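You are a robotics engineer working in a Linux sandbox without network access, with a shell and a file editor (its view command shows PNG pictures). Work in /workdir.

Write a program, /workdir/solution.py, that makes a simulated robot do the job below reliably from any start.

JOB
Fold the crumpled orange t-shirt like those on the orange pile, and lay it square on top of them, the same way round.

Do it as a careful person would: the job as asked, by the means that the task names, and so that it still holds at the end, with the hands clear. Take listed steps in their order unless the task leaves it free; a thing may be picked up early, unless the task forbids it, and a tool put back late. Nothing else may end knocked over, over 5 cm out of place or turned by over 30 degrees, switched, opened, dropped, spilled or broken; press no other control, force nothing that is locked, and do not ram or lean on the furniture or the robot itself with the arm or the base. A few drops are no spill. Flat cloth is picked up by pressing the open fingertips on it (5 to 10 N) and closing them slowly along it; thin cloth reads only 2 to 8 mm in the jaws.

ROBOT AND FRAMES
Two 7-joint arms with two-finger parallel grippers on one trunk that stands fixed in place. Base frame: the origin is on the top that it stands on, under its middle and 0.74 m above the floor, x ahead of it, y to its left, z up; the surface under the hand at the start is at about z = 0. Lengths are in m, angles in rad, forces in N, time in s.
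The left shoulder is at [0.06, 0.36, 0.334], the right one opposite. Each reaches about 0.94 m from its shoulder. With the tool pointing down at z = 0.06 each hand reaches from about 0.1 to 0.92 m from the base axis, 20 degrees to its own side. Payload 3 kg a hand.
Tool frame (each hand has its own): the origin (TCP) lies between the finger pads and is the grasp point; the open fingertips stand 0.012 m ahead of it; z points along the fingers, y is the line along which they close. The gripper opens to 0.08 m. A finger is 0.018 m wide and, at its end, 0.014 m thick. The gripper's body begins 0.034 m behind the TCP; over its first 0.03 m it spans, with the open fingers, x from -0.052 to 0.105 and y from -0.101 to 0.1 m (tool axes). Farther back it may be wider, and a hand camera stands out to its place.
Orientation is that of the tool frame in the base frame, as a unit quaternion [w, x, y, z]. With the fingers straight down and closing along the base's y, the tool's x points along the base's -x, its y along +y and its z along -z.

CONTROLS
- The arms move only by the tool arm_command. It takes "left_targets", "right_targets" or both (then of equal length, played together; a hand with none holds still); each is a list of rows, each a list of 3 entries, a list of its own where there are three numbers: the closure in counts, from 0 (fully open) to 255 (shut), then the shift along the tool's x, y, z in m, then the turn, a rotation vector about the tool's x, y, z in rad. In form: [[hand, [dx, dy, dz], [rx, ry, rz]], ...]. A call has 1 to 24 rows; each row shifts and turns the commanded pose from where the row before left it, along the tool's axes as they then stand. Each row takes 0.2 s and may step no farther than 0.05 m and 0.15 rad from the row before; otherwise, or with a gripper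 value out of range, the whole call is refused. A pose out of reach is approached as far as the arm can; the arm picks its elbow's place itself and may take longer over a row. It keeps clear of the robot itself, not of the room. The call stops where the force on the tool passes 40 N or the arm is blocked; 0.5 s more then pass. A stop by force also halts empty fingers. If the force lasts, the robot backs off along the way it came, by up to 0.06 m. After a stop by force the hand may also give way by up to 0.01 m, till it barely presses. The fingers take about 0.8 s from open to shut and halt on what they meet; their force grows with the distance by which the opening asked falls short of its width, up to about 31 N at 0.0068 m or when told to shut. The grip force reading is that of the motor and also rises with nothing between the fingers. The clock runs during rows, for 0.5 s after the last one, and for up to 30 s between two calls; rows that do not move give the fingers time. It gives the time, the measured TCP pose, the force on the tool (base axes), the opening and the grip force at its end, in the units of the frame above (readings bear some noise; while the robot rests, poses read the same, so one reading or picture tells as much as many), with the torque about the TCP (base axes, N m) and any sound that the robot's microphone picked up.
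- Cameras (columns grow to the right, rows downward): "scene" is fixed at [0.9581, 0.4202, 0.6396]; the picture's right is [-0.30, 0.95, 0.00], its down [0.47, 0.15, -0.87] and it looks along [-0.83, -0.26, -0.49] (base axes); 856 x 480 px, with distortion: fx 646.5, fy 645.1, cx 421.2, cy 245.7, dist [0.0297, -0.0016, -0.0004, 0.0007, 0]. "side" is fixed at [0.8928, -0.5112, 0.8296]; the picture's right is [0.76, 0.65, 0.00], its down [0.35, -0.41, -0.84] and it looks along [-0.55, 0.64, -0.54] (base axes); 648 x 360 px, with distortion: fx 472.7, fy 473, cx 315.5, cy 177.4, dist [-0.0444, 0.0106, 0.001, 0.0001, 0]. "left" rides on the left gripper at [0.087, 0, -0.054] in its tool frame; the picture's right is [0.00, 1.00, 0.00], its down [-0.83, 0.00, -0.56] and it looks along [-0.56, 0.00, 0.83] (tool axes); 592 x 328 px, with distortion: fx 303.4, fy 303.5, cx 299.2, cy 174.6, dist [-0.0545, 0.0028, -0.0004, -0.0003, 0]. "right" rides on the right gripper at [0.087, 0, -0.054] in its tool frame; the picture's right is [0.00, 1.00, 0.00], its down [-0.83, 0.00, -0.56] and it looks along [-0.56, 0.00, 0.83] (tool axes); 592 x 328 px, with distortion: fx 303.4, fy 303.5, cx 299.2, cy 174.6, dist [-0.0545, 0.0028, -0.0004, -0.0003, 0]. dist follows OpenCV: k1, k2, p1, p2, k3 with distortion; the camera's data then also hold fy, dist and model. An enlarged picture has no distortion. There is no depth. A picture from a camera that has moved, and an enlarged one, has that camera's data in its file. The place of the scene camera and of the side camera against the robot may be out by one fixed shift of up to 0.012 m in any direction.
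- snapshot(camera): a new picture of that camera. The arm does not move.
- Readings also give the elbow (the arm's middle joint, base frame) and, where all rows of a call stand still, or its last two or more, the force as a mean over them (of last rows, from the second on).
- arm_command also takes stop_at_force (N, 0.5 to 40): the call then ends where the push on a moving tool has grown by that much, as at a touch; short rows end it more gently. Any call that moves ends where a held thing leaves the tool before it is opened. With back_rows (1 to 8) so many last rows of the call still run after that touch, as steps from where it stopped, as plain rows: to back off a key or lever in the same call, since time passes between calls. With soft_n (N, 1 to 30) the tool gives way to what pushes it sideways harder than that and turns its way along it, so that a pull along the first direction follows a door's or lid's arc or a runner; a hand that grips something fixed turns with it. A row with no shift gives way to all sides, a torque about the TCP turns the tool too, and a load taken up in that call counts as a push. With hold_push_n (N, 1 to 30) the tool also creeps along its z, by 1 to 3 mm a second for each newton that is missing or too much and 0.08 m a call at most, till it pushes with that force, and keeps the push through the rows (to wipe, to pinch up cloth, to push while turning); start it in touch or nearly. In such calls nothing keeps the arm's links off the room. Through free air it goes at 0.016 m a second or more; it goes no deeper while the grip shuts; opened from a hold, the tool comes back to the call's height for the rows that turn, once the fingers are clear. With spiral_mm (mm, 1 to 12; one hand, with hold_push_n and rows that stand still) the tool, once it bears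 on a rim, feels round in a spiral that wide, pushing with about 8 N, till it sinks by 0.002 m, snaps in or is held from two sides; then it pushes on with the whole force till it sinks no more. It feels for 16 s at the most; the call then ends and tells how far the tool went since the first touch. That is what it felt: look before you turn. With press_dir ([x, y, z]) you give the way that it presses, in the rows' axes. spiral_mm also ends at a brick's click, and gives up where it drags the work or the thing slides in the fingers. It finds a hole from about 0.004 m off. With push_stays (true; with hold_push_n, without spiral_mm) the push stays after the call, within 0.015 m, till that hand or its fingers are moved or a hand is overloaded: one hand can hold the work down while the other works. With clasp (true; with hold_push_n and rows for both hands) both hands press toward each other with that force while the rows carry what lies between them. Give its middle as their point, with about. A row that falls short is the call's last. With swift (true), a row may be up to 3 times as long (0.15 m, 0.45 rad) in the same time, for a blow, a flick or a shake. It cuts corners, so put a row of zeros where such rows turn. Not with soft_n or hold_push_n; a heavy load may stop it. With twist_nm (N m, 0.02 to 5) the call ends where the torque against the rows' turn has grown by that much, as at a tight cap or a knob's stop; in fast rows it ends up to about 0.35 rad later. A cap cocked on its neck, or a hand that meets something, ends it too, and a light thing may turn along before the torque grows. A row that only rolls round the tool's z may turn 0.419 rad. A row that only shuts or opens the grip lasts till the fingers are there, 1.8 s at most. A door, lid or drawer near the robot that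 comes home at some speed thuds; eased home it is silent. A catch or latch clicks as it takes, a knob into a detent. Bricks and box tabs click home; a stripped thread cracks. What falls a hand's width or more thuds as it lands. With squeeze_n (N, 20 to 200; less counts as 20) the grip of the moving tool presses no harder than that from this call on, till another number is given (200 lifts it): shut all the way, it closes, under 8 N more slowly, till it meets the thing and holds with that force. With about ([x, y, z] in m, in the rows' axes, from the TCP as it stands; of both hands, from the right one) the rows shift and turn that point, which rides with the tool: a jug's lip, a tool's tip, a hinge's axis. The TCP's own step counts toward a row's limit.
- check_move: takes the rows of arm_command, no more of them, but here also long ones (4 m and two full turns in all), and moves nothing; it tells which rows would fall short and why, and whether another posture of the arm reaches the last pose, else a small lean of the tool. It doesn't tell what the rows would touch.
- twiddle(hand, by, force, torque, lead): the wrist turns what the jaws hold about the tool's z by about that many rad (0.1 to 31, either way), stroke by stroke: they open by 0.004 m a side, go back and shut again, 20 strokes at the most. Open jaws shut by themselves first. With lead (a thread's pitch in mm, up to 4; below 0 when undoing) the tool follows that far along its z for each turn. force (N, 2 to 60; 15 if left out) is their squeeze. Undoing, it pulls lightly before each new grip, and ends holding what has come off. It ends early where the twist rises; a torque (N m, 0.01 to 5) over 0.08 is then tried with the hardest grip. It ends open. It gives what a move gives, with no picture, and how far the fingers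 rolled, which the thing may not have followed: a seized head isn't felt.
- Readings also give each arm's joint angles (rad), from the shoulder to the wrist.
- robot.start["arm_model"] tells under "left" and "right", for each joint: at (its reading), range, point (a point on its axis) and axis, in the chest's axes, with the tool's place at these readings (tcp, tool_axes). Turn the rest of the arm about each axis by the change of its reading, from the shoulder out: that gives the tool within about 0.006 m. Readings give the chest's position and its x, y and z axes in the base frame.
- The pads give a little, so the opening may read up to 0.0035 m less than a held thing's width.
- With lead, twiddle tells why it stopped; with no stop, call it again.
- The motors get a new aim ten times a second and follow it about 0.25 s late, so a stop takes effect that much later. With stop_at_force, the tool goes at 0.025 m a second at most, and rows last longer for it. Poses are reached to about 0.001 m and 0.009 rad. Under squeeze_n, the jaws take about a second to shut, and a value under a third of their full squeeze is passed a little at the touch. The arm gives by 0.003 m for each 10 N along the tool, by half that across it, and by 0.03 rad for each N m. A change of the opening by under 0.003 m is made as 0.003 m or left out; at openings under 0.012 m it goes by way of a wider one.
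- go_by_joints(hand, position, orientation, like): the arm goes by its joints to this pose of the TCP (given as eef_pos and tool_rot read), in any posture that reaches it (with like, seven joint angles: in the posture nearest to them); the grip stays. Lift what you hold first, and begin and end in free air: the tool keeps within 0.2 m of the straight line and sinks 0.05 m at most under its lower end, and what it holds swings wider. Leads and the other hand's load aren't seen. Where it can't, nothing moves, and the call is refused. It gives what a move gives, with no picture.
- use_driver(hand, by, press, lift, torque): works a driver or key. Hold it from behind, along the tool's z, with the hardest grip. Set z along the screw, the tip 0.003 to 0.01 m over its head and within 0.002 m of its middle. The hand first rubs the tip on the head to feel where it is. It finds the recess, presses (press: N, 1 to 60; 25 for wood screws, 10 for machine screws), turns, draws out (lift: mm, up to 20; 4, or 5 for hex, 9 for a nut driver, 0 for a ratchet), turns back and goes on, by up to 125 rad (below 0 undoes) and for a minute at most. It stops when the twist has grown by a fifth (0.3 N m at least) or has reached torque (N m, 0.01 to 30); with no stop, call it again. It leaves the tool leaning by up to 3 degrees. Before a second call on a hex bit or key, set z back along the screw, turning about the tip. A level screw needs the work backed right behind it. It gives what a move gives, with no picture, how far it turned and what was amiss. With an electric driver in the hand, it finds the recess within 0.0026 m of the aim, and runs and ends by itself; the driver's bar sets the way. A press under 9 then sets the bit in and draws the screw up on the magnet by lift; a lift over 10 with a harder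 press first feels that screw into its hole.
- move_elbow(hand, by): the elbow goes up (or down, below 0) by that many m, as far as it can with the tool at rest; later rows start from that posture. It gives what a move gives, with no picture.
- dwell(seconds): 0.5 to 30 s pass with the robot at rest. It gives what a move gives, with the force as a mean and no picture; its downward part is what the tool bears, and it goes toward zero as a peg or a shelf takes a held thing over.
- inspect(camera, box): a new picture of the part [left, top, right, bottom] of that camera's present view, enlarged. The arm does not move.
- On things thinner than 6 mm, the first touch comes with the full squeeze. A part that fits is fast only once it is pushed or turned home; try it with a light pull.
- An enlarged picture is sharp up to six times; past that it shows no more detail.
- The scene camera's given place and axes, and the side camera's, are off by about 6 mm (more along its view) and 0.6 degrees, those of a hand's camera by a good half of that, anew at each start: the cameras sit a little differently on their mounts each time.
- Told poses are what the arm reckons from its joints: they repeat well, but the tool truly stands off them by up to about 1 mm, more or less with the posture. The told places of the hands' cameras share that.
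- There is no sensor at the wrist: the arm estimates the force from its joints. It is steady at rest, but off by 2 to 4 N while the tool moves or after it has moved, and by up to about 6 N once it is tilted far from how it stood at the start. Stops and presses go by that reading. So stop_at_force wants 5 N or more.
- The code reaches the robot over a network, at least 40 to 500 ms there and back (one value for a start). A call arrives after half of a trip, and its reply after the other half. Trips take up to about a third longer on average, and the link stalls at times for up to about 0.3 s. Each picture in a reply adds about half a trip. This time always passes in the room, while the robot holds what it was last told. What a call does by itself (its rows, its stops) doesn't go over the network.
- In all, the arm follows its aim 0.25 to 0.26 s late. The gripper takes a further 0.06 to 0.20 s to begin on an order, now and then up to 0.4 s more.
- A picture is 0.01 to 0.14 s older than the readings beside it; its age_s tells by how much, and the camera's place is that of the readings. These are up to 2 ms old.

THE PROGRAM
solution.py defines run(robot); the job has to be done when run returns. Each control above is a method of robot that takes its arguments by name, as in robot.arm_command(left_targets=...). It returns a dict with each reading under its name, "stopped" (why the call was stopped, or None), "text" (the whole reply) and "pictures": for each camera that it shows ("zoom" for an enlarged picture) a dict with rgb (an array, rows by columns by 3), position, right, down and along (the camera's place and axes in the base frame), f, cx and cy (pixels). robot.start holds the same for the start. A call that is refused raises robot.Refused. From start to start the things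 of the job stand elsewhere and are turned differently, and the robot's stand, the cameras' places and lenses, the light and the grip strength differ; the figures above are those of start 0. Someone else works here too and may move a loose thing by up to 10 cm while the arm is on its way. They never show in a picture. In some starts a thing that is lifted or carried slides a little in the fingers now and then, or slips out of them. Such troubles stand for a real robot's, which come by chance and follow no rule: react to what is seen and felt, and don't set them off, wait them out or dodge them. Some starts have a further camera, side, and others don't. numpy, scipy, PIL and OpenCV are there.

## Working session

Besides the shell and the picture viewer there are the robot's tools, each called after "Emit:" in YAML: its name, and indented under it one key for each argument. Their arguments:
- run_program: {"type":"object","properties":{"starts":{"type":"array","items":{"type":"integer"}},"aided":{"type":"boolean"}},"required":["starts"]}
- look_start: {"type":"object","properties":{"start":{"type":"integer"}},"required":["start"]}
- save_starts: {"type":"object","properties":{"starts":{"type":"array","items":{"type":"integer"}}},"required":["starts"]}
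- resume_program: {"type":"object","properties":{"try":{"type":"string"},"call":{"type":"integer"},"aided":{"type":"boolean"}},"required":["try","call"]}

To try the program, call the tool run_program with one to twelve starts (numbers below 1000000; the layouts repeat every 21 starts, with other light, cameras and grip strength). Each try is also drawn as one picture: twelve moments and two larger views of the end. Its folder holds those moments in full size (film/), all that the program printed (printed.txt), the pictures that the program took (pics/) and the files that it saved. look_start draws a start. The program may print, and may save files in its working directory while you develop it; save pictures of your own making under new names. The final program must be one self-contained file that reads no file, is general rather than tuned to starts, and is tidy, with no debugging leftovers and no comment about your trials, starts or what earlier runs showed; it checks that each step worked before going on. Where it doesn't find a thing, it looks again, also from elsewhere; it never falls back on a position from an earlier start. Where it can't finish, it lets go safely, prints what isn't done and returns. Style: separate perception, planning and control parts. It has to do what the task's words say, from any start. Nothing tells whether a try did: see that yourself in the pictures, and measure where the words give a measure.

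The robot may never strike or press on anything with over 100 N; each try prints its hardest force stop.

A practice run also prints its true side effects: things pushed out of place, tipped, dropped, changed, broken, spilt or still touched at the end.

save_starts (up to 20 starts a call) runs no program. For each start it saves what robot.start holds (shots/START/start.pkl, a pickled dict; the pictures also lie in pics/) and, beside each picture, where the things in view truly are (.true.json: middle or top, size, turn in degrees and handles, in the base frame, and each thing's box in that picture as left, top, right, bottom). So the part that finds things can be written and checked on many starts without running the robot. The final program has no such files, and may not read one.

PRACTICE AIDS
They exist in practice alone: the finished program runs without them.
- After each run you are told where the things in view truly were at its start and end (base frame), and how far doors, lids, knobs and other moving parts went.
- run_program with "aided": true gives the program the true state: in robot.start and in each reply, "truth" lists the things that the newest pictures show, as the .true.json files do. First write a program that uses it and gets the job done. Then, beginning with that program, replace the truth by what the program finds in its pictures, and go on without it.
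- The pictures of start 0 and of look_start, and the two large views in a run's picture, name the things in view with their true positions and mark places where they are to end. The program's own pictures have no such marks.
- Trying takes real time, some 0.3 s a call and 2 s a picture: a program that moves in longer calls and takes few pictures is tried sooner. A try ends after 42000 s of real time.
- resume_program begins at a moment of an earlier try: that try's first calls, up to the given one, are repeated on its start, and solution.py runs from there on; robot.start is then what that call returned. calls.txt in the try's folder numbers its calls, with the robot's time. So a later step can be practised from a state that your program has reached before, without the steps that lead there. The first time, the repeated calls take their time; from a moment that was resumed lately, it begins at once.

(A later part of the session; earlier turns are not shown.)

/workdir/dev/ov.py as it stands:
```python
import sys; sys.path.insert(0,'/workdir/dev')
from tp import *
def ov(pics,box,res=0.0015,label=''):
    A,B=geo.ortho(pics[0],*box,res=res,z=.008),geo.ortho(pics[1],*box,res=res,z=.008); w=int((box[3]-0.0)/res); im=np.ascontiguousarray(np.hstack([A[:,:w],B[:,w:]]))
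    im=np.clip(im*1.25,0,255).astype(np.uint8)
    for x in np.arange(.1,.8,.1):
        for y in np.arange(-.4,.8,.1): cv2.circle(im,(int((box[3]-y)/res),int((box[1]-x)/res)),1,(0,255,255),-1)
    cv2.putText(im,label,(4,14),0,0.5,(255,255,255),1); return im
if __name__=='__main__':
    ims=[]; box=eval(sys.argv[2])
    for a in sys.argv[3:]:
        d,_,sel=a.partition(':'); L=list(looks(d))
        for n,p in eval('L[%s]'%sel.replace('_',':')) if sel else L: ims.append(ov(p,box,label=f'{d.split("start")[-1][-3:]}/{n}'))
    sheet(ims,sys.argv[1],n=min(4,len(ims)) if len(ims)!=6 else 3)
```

View /workdir/pics/o.png

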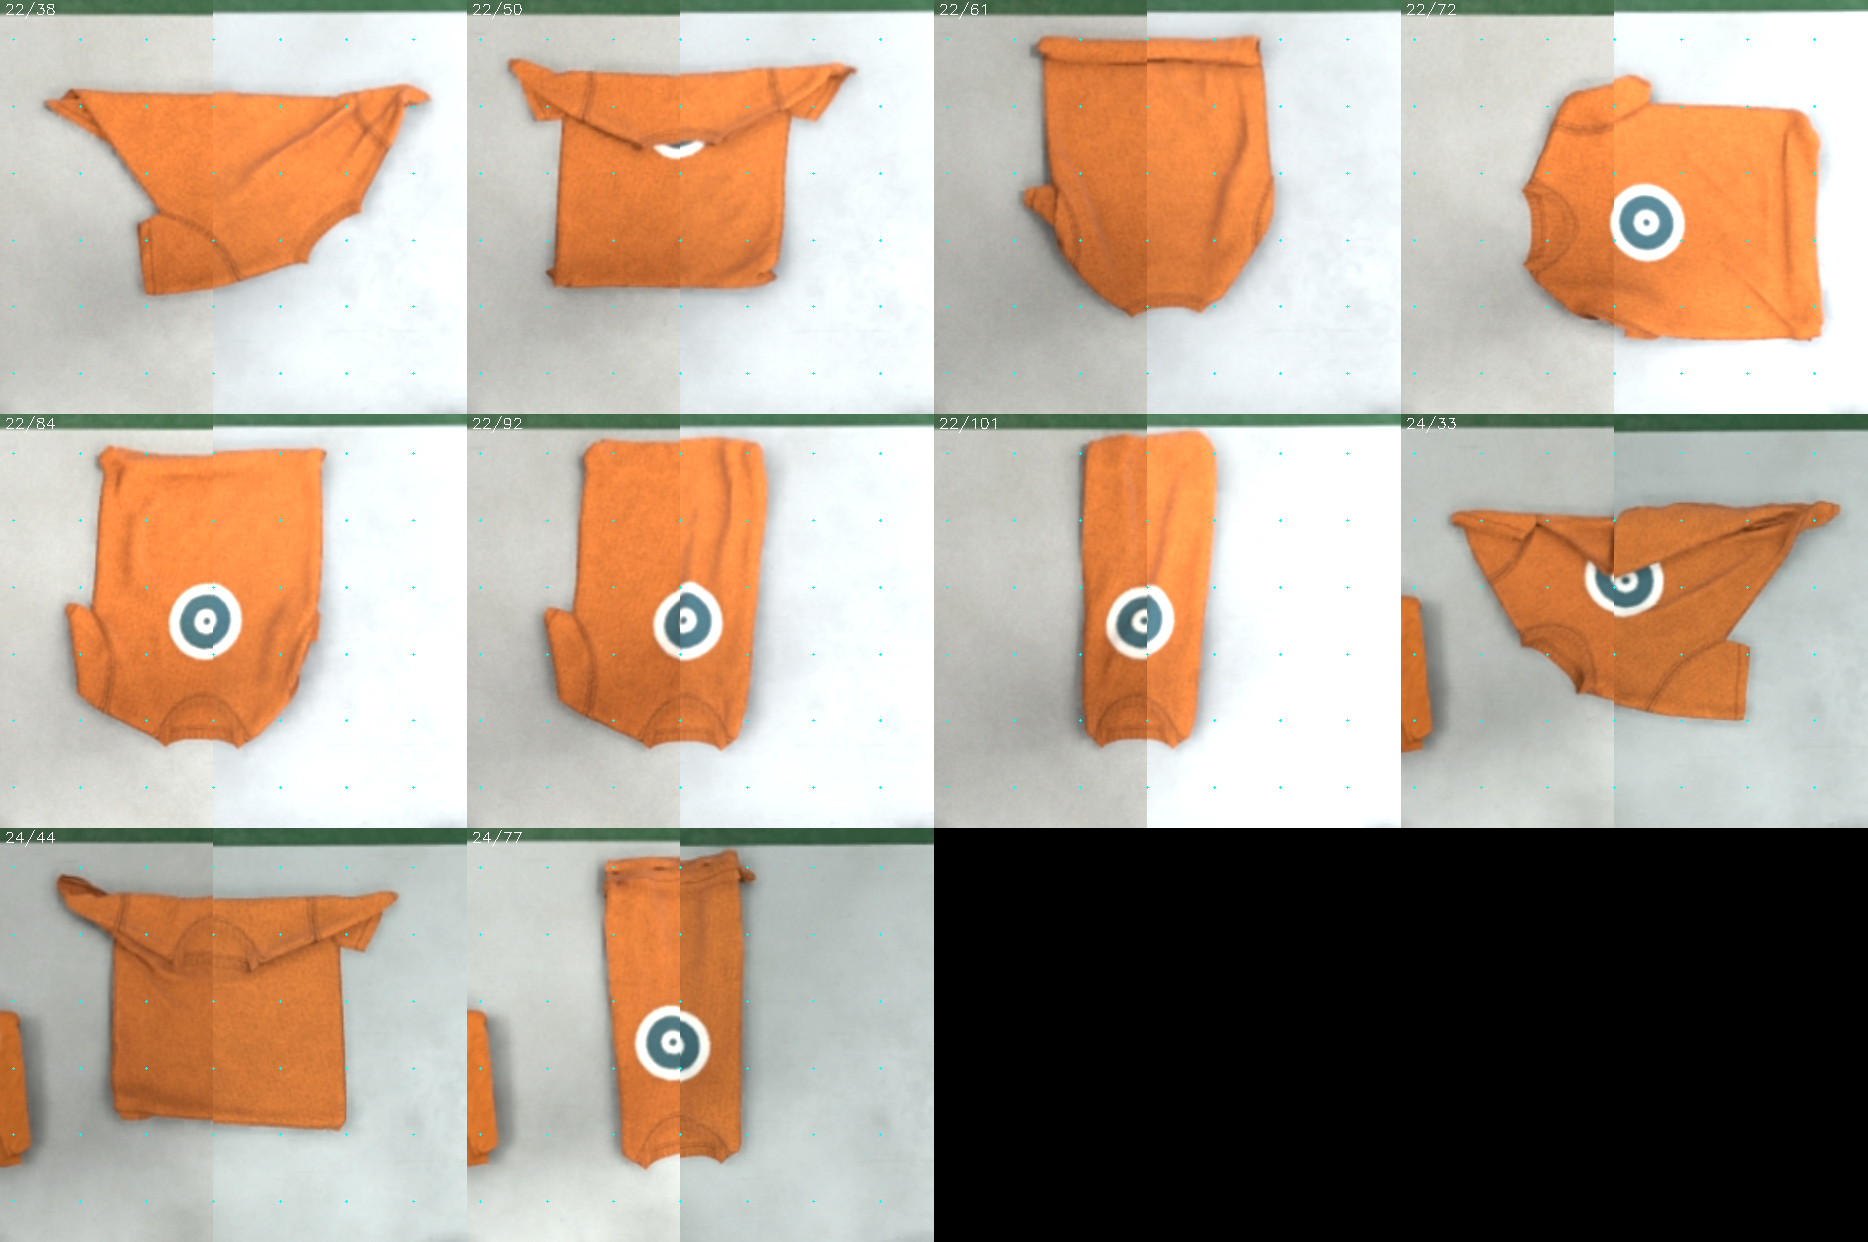

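View /workdir/pics/z.png

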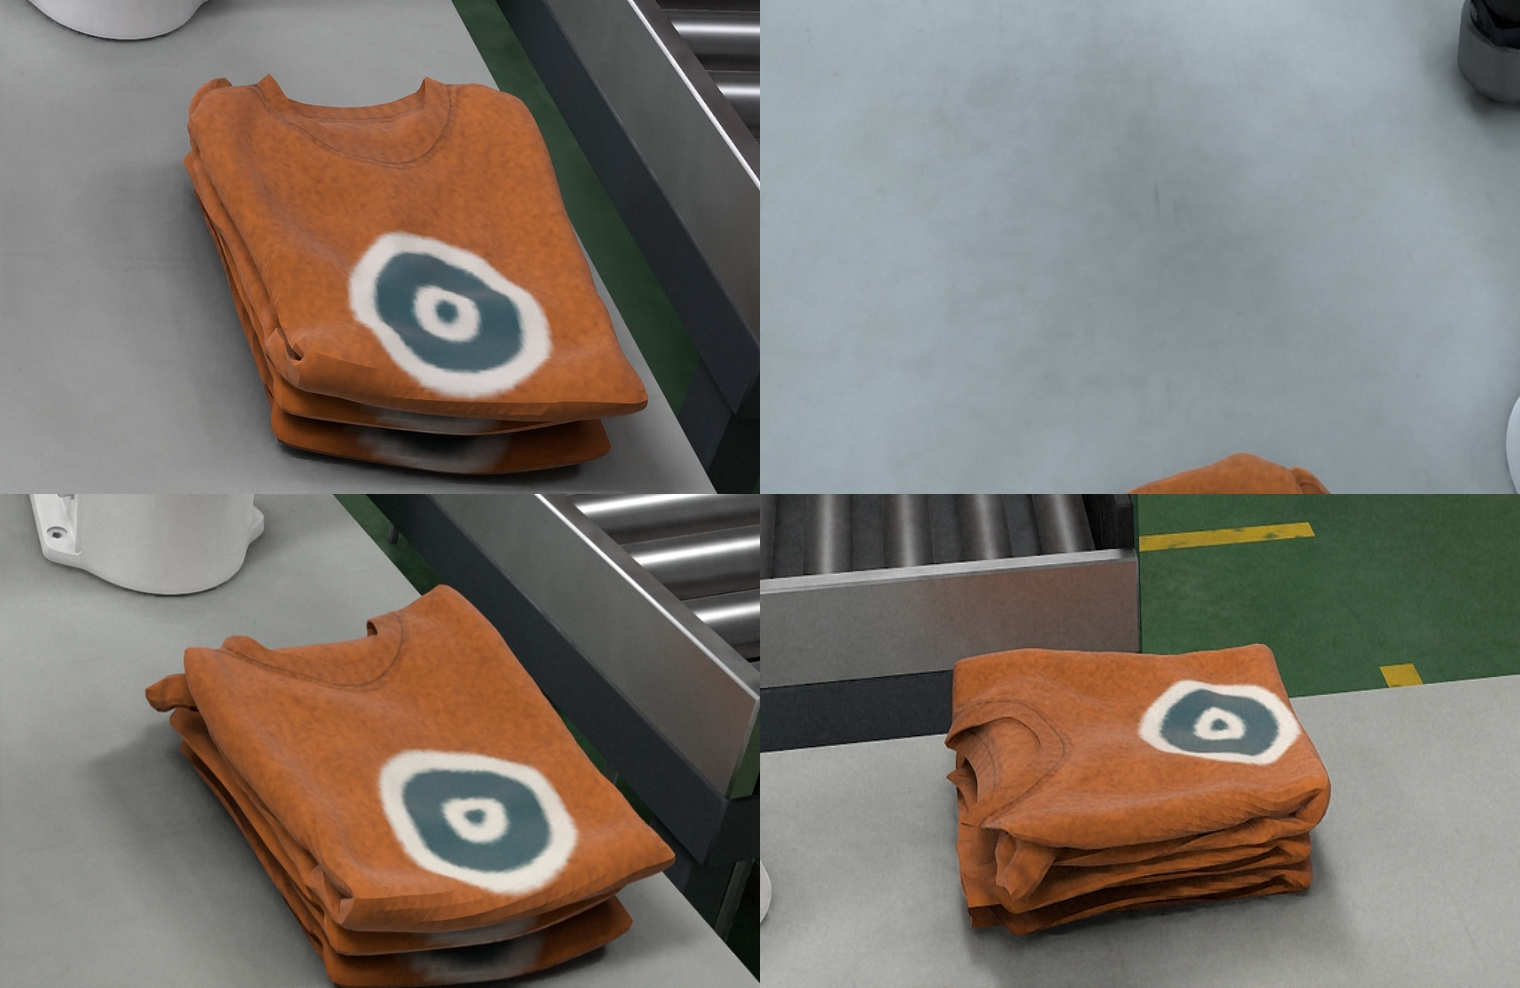

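```bash
cd /workdir; python3 dev/ov.py pics/o.png "(.14,.76,-.48,.32)" runs/020_start23 runs/020_start32:1_; grep -v own_corners runs/020_start32/log.txt | grep -A42 "lay_again t=137" | cut -c1-220; cat dev/cloth.py | cut -c1-220 | head -60
```

```text
>> lay_again t=137.0
   spread {'left': [0.65, 0.114], 'right': [0.635, -0.131]} 0.312 [[0.42, 0.17], [0.42, -0.33]] cpu 0.0
   fit ok cost 6.9 worst [0.1, 0.0, 0.3, 0.0, 0.0, 0.2, 0.0, 0.1] at leg 10.0 cpu 6.8
   _send 9 rows t=150.3 real=3031 ok {}
        l p=[0.65, 0.116, 0.017] F=[0.1, 0.2, 0.9] w=0.0499 q=[0.1, 0.8, 0.3, 1.8, -0.4, 0.6, -1.1]
        r p=[0.635, -0.132, 0.019] F=[-1.6, -0.7, 2.6] w=0.0499 q=[0.4, 0.7, 0.0, 1.9, -0.0, 0.5, 0.9]
   _send 5 rows t=157.1 real=3183 ok {'hold_push_n': 7}
        l p=[0.65, 0.115, 0.014] F=[0.2, 0.0, 6.1] w=0.0047 q=[0.1, 0.8, 0.3, 1.8, -0.4, 0.6, -1.1]
        r p=[0.636, -0.132, 0.015] F=[-1.4, -1.2, 7.2] w=0.0039 q=[0.4, 0.7, 0.0, 1.9, -0.0, 0.5, 0.9]
   _send 10 rows t=160.8 real=3278 SHORT None {}
        l p=[0.346, 0.109, 0.444] F=[0.3, -0.2, -1.2] w=0.0044 q=[0.2, -0.6, 0.5, 2.3, 0.1, 1.5, 0.9]
        r p=[0.559, 0.067, 0.466] F=[-0.9, -1.8, -3.2] w=0.0039 q=[-0.0, 0.4, 0.9, 1.4, -0.3, 1.4, 0.8]
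   fit ok cost 0.0 worst [0.0, 0.0, 0.0, 0.0, 0.0, 0.0, 0.0, 0.0] at leg 1.2 cpu 0.1
   _send 12 rows t=163.4 real=3345 SHORT None {}
        l p=[0.326, 0.014, 0.457] F=[0.0, 0.8, -1.1] w=0.0044 q=[0.9, -0.4, 0.0, 2.1, -0.1, 1.4, 1.2]
        r p=[0.533, -0.054, 0.466] F=[-2.2, -1.0, -0.7] w=0.0039 q=[-0.3, 0.0, 0.9, 1.7, 0.0, 1.4, 0.5]
   fit ok cost 0.0 worst [0.0, 0.0, 0.0, 0.0, 0.0, 0.0, 0.0, 0.0] at leg 1.2 cpu 0.1
   _send 10 rows t=164.6 real=3373 SHORT None {}
        l p=[0.323, -0.008, 0.461] F=[-0.2, 0.3, -0.8] w=0.0044 q=[0.9, -0.3, 0.0, 2.1, -0.0, 1.4, 1.2]
        r p=[0.529, -0.08, 0.466] F=[0.0, 1.1, -1.6] w=0.0039 q=[-0.4, -0.1, 0.9, 1.8, 0.1, 1.4, 0.4]
   fit ok cost 0.0 worst [0.0, 0.0, 0.0, 0.0, 0.0, 0.0, 0.0, 0.0] at leg 1.0 cpu 0.0
   _send 9 rows t=165.9 real=3405 SHORT None {}
        l p=[0.322, -0.013, 0.462] F=[-1.2, 1.1, -1.4] w=0.0044 q=[0.9, -0.3, 0.0, 2.1, -0.0, 1.4, 1.3]
        r p=[0.523, -0.109, 0.466] F=[-1.2, 0.6, -2.5] w=0.0039 q=[-0.4, -0.2, 0.8, 1.8, 0.1, 1.4, 0.3]
   fit ok cost 0.0 worst [0.0, 0.0, 0.0, 0.0, 0.0, 0.0, 0.0, 0.0] at leg 1.0 cpu 0.2
   _send 9 rows t=169.2 real=3486 ok {}
        l p=[0.318, -0.026, 0.071] F=[0.4, 0.4, -0.3] w=0.0044 q=[0.8, 0.3, 0.2, 2.5, -0.1, 0.3, 1.4]
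        r p=[0.522, -0.121, 0.07] F=[0.0, 0.0, 0.0] w=0.0039 q=[-0.2, 0.5, 0.6, 2.3, -0.6, 0.5, 0.8]
>> survey t=169.2
   fit ok cost 0.1 worst [0.0, 0.0, 0.0, 0.0, 0.0, 0.0, 0.0, 0.0] at leg 4.3 cpu 0.1
   _send 9 rows t=172.4 real=3553 ok {}
        l p=[0.362, 0.201, 0.639] F=[-1.0, -1.2, -0.6] w=0.0798 q=[0.6, -0.3, -0.2, 1.6, 0.1, 2.2, 0.5]
        r p=[0.363, -0.2, 0.64] F=[-0.4, 1.0, -2.0] w=0.0798 q=[-0.4, -0.4, 0.5, 1.5, 0.3, 2.3, 0.2]
   pile [0.316, 0.331] -0.0 [0.228, 0.198] print [0.384, 0.326]
   survey area 0.29 cpu 1.2
>> untangle t=175.0
   fit ok cost 5.7 worst [0.0, 0.0, 0.0, 0.0, 0.0, 0.0, 0.0, 0.3] at leg 0.5 cpu 0.4
>> trail t=175.0
   _send 13 rows t=181.0 real=3590 ok {}
        l p=[0.449, 0.378, 0.578] F=[-1.2, 1.0, -0.2] w=0.0798 q=[0.5, -0.2, -0.6, 1.6, 0.2, 2.2, 0.0]
        r p=[0.294, 0.005, 0.02] F=[-0.8, -0.6, 0.0] w=0.0499 q=[1.0, 0.4, -0.0, 2.6, 0.0, 0.2, -1.5]
   _send 5 rows t=187.7 real=3742 ok {'hold_push_n': 7}
        r p=[0.294, 0.005, 0.014] F=[-0.7, 0.3, 7.5] w=0.0042 q=[1.0, 0.4, -0.0, 2.6, 0.0, 0.1, -1.5]
import numpy as np, cv2
from scipy.spatial import Delaunay
from jit import jit
@jit
def integrate(x:'V',xp:'V',v:'V',nrm:'V',w:'F',tgt:'V',n:'i',dt:'f',damp:'f',air:'f',frac:'f'):
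    g=vec(0.0,0.0,-9.81)*dt
    for i in range(n):
        xp[i]=x[i]
        if w[i]>0.0:
            m=nrm[i]; u=v[i]*damp+g; s=dot(u,m)
            x[i]+=(u-m*(s*min(air*(abs(s)+0.15),0.5)))*dt
        else: x[i]+=(tgt[i]-x[i])*frac
    return 0
@jit
def stretch(x:'V',xp:'V',w:'F',E:'I',L:'F',n:'i',alpha:'f',soft:'f',visc:'f',f:'V'):
    for e in range(n):
        a=E[e+e]; b=E[e+e+1]; wa=w[a]; wb=w[b]; d=x[b]-x[a]; l=sqrt(dot(d,d))+1e-9; c=l-L[e]
        if c<0.0: c*=soft
        d=d*(c/(l*(wa+wb+alpha)))+(d-xp[b]+xp[a])*visc
        x[a]+=d*wa; x[b]-=d*wb; f[a]+=d; f[b]-=d
    return 0
@jit
def bend(x:'V',w:'F',B:'I',K:'V',n:'i',k:'f'):
    for e in range(n):
        j=e*4; a=B[j]; b=B[j+1]; c=B[j+2]; d=B[j+3]; q=K[e]
        s=(x[a]*X(q)+x[b]*Y(q)+x[c]*Z(q)+x[d]*W(q))*k
        x[a]-=s*(X(q)*w[a]); x[b]-=s*(Y(q)*w[b]); x[c]-=s*(Z(q)*w[c]); x[d]-=s*(W(q)*w[d])
    return 0
@jit
def broad(x:'V',uv:'V',w:'F',T:'I',n:'i',nt:'i',head:'I',nxt:'I',P:'I',start:'I',cap:'i',cell:'f',r:'f',near:'f'):
    for i in range(32768): head[i]=-1
    for i in range(n):
        p=x[i]/cell; h=((toi(X(p))&31)<<10)|((toi(Y(p))&31)<<5)|(toi(Z(p))&31); nxt[i]=head[h]; head[h]=i
    m=0
    for t in range(nt):
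        start[t]=m; a=T[t*3]; b=T[t*3+1]; c=T[t*3+2]; A=x[a]; e1=x[b]-A; e2=x[c]-A
        lo=(min(min(A,x[b]),x[c])-r)/cell; hi=(max(max(A,x[b]),x[c])+r)/cell
        N=cross(e1,e2); ar=sqrt(dot(N,N))+1e-12; N=N/ar; g1=cross(e2,N)/ar; g2=cross(N,e1)/ar; cu=(uv[a]+uv[b]+uv[c])/3.0; mg=-r*45.0
        for i in range(toi(X(lo)),toi(X(hi))+1):
            for j in range(toi(Y(lo)),toi(Y(hi))+1):
                for k in range(toi(Z(lo)),toi(Z(hi))+1):
                    q=head[((i&31)<<10)|((j&31)<<5)|(k&31)]
                    while q>=0:
                        d=x[q]-A
                        if abs(dot(d,N))<r+0.002:
                            u=dot(d,g1); v=dot(d,g2)
                            if u>mg and v>mg and 1.0-u-v>mg and q!=a and q!=b and q!=c and m<cap:
                                d=uv[q]-cu
                                if dot(d,d)>near: P[m]=q; m+=1
                        q=nxt[q]
    start[nt]=m
    return m
@jit
def narrow(x:'V',xp:'V',w:'F',T:'I',nt:'i',P:'I',start:'I',th:'f',mu:'f',cap:'f'):
    for t in range(nt):
        if start[t]==start[t+1]: continue
        a=T[t*3]; b=T[t*3+1]; c=T[t*3+2]; A=x[a]; e1=x[b]-A; e2=x[c]-A
        N=cross(e1,e2); ar=1.0/(sqrt(dot(N,N))+1e-12); N=N*ar; g1=cross(e2,N)*ar; g2=cross(N,e1)*ar
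        for m in range(start[t],start[t+1]):
            q=P[m]; d=x[q]-A; u=dot(d,g1); v=dot(d,g2); s=1.0-u-v
```

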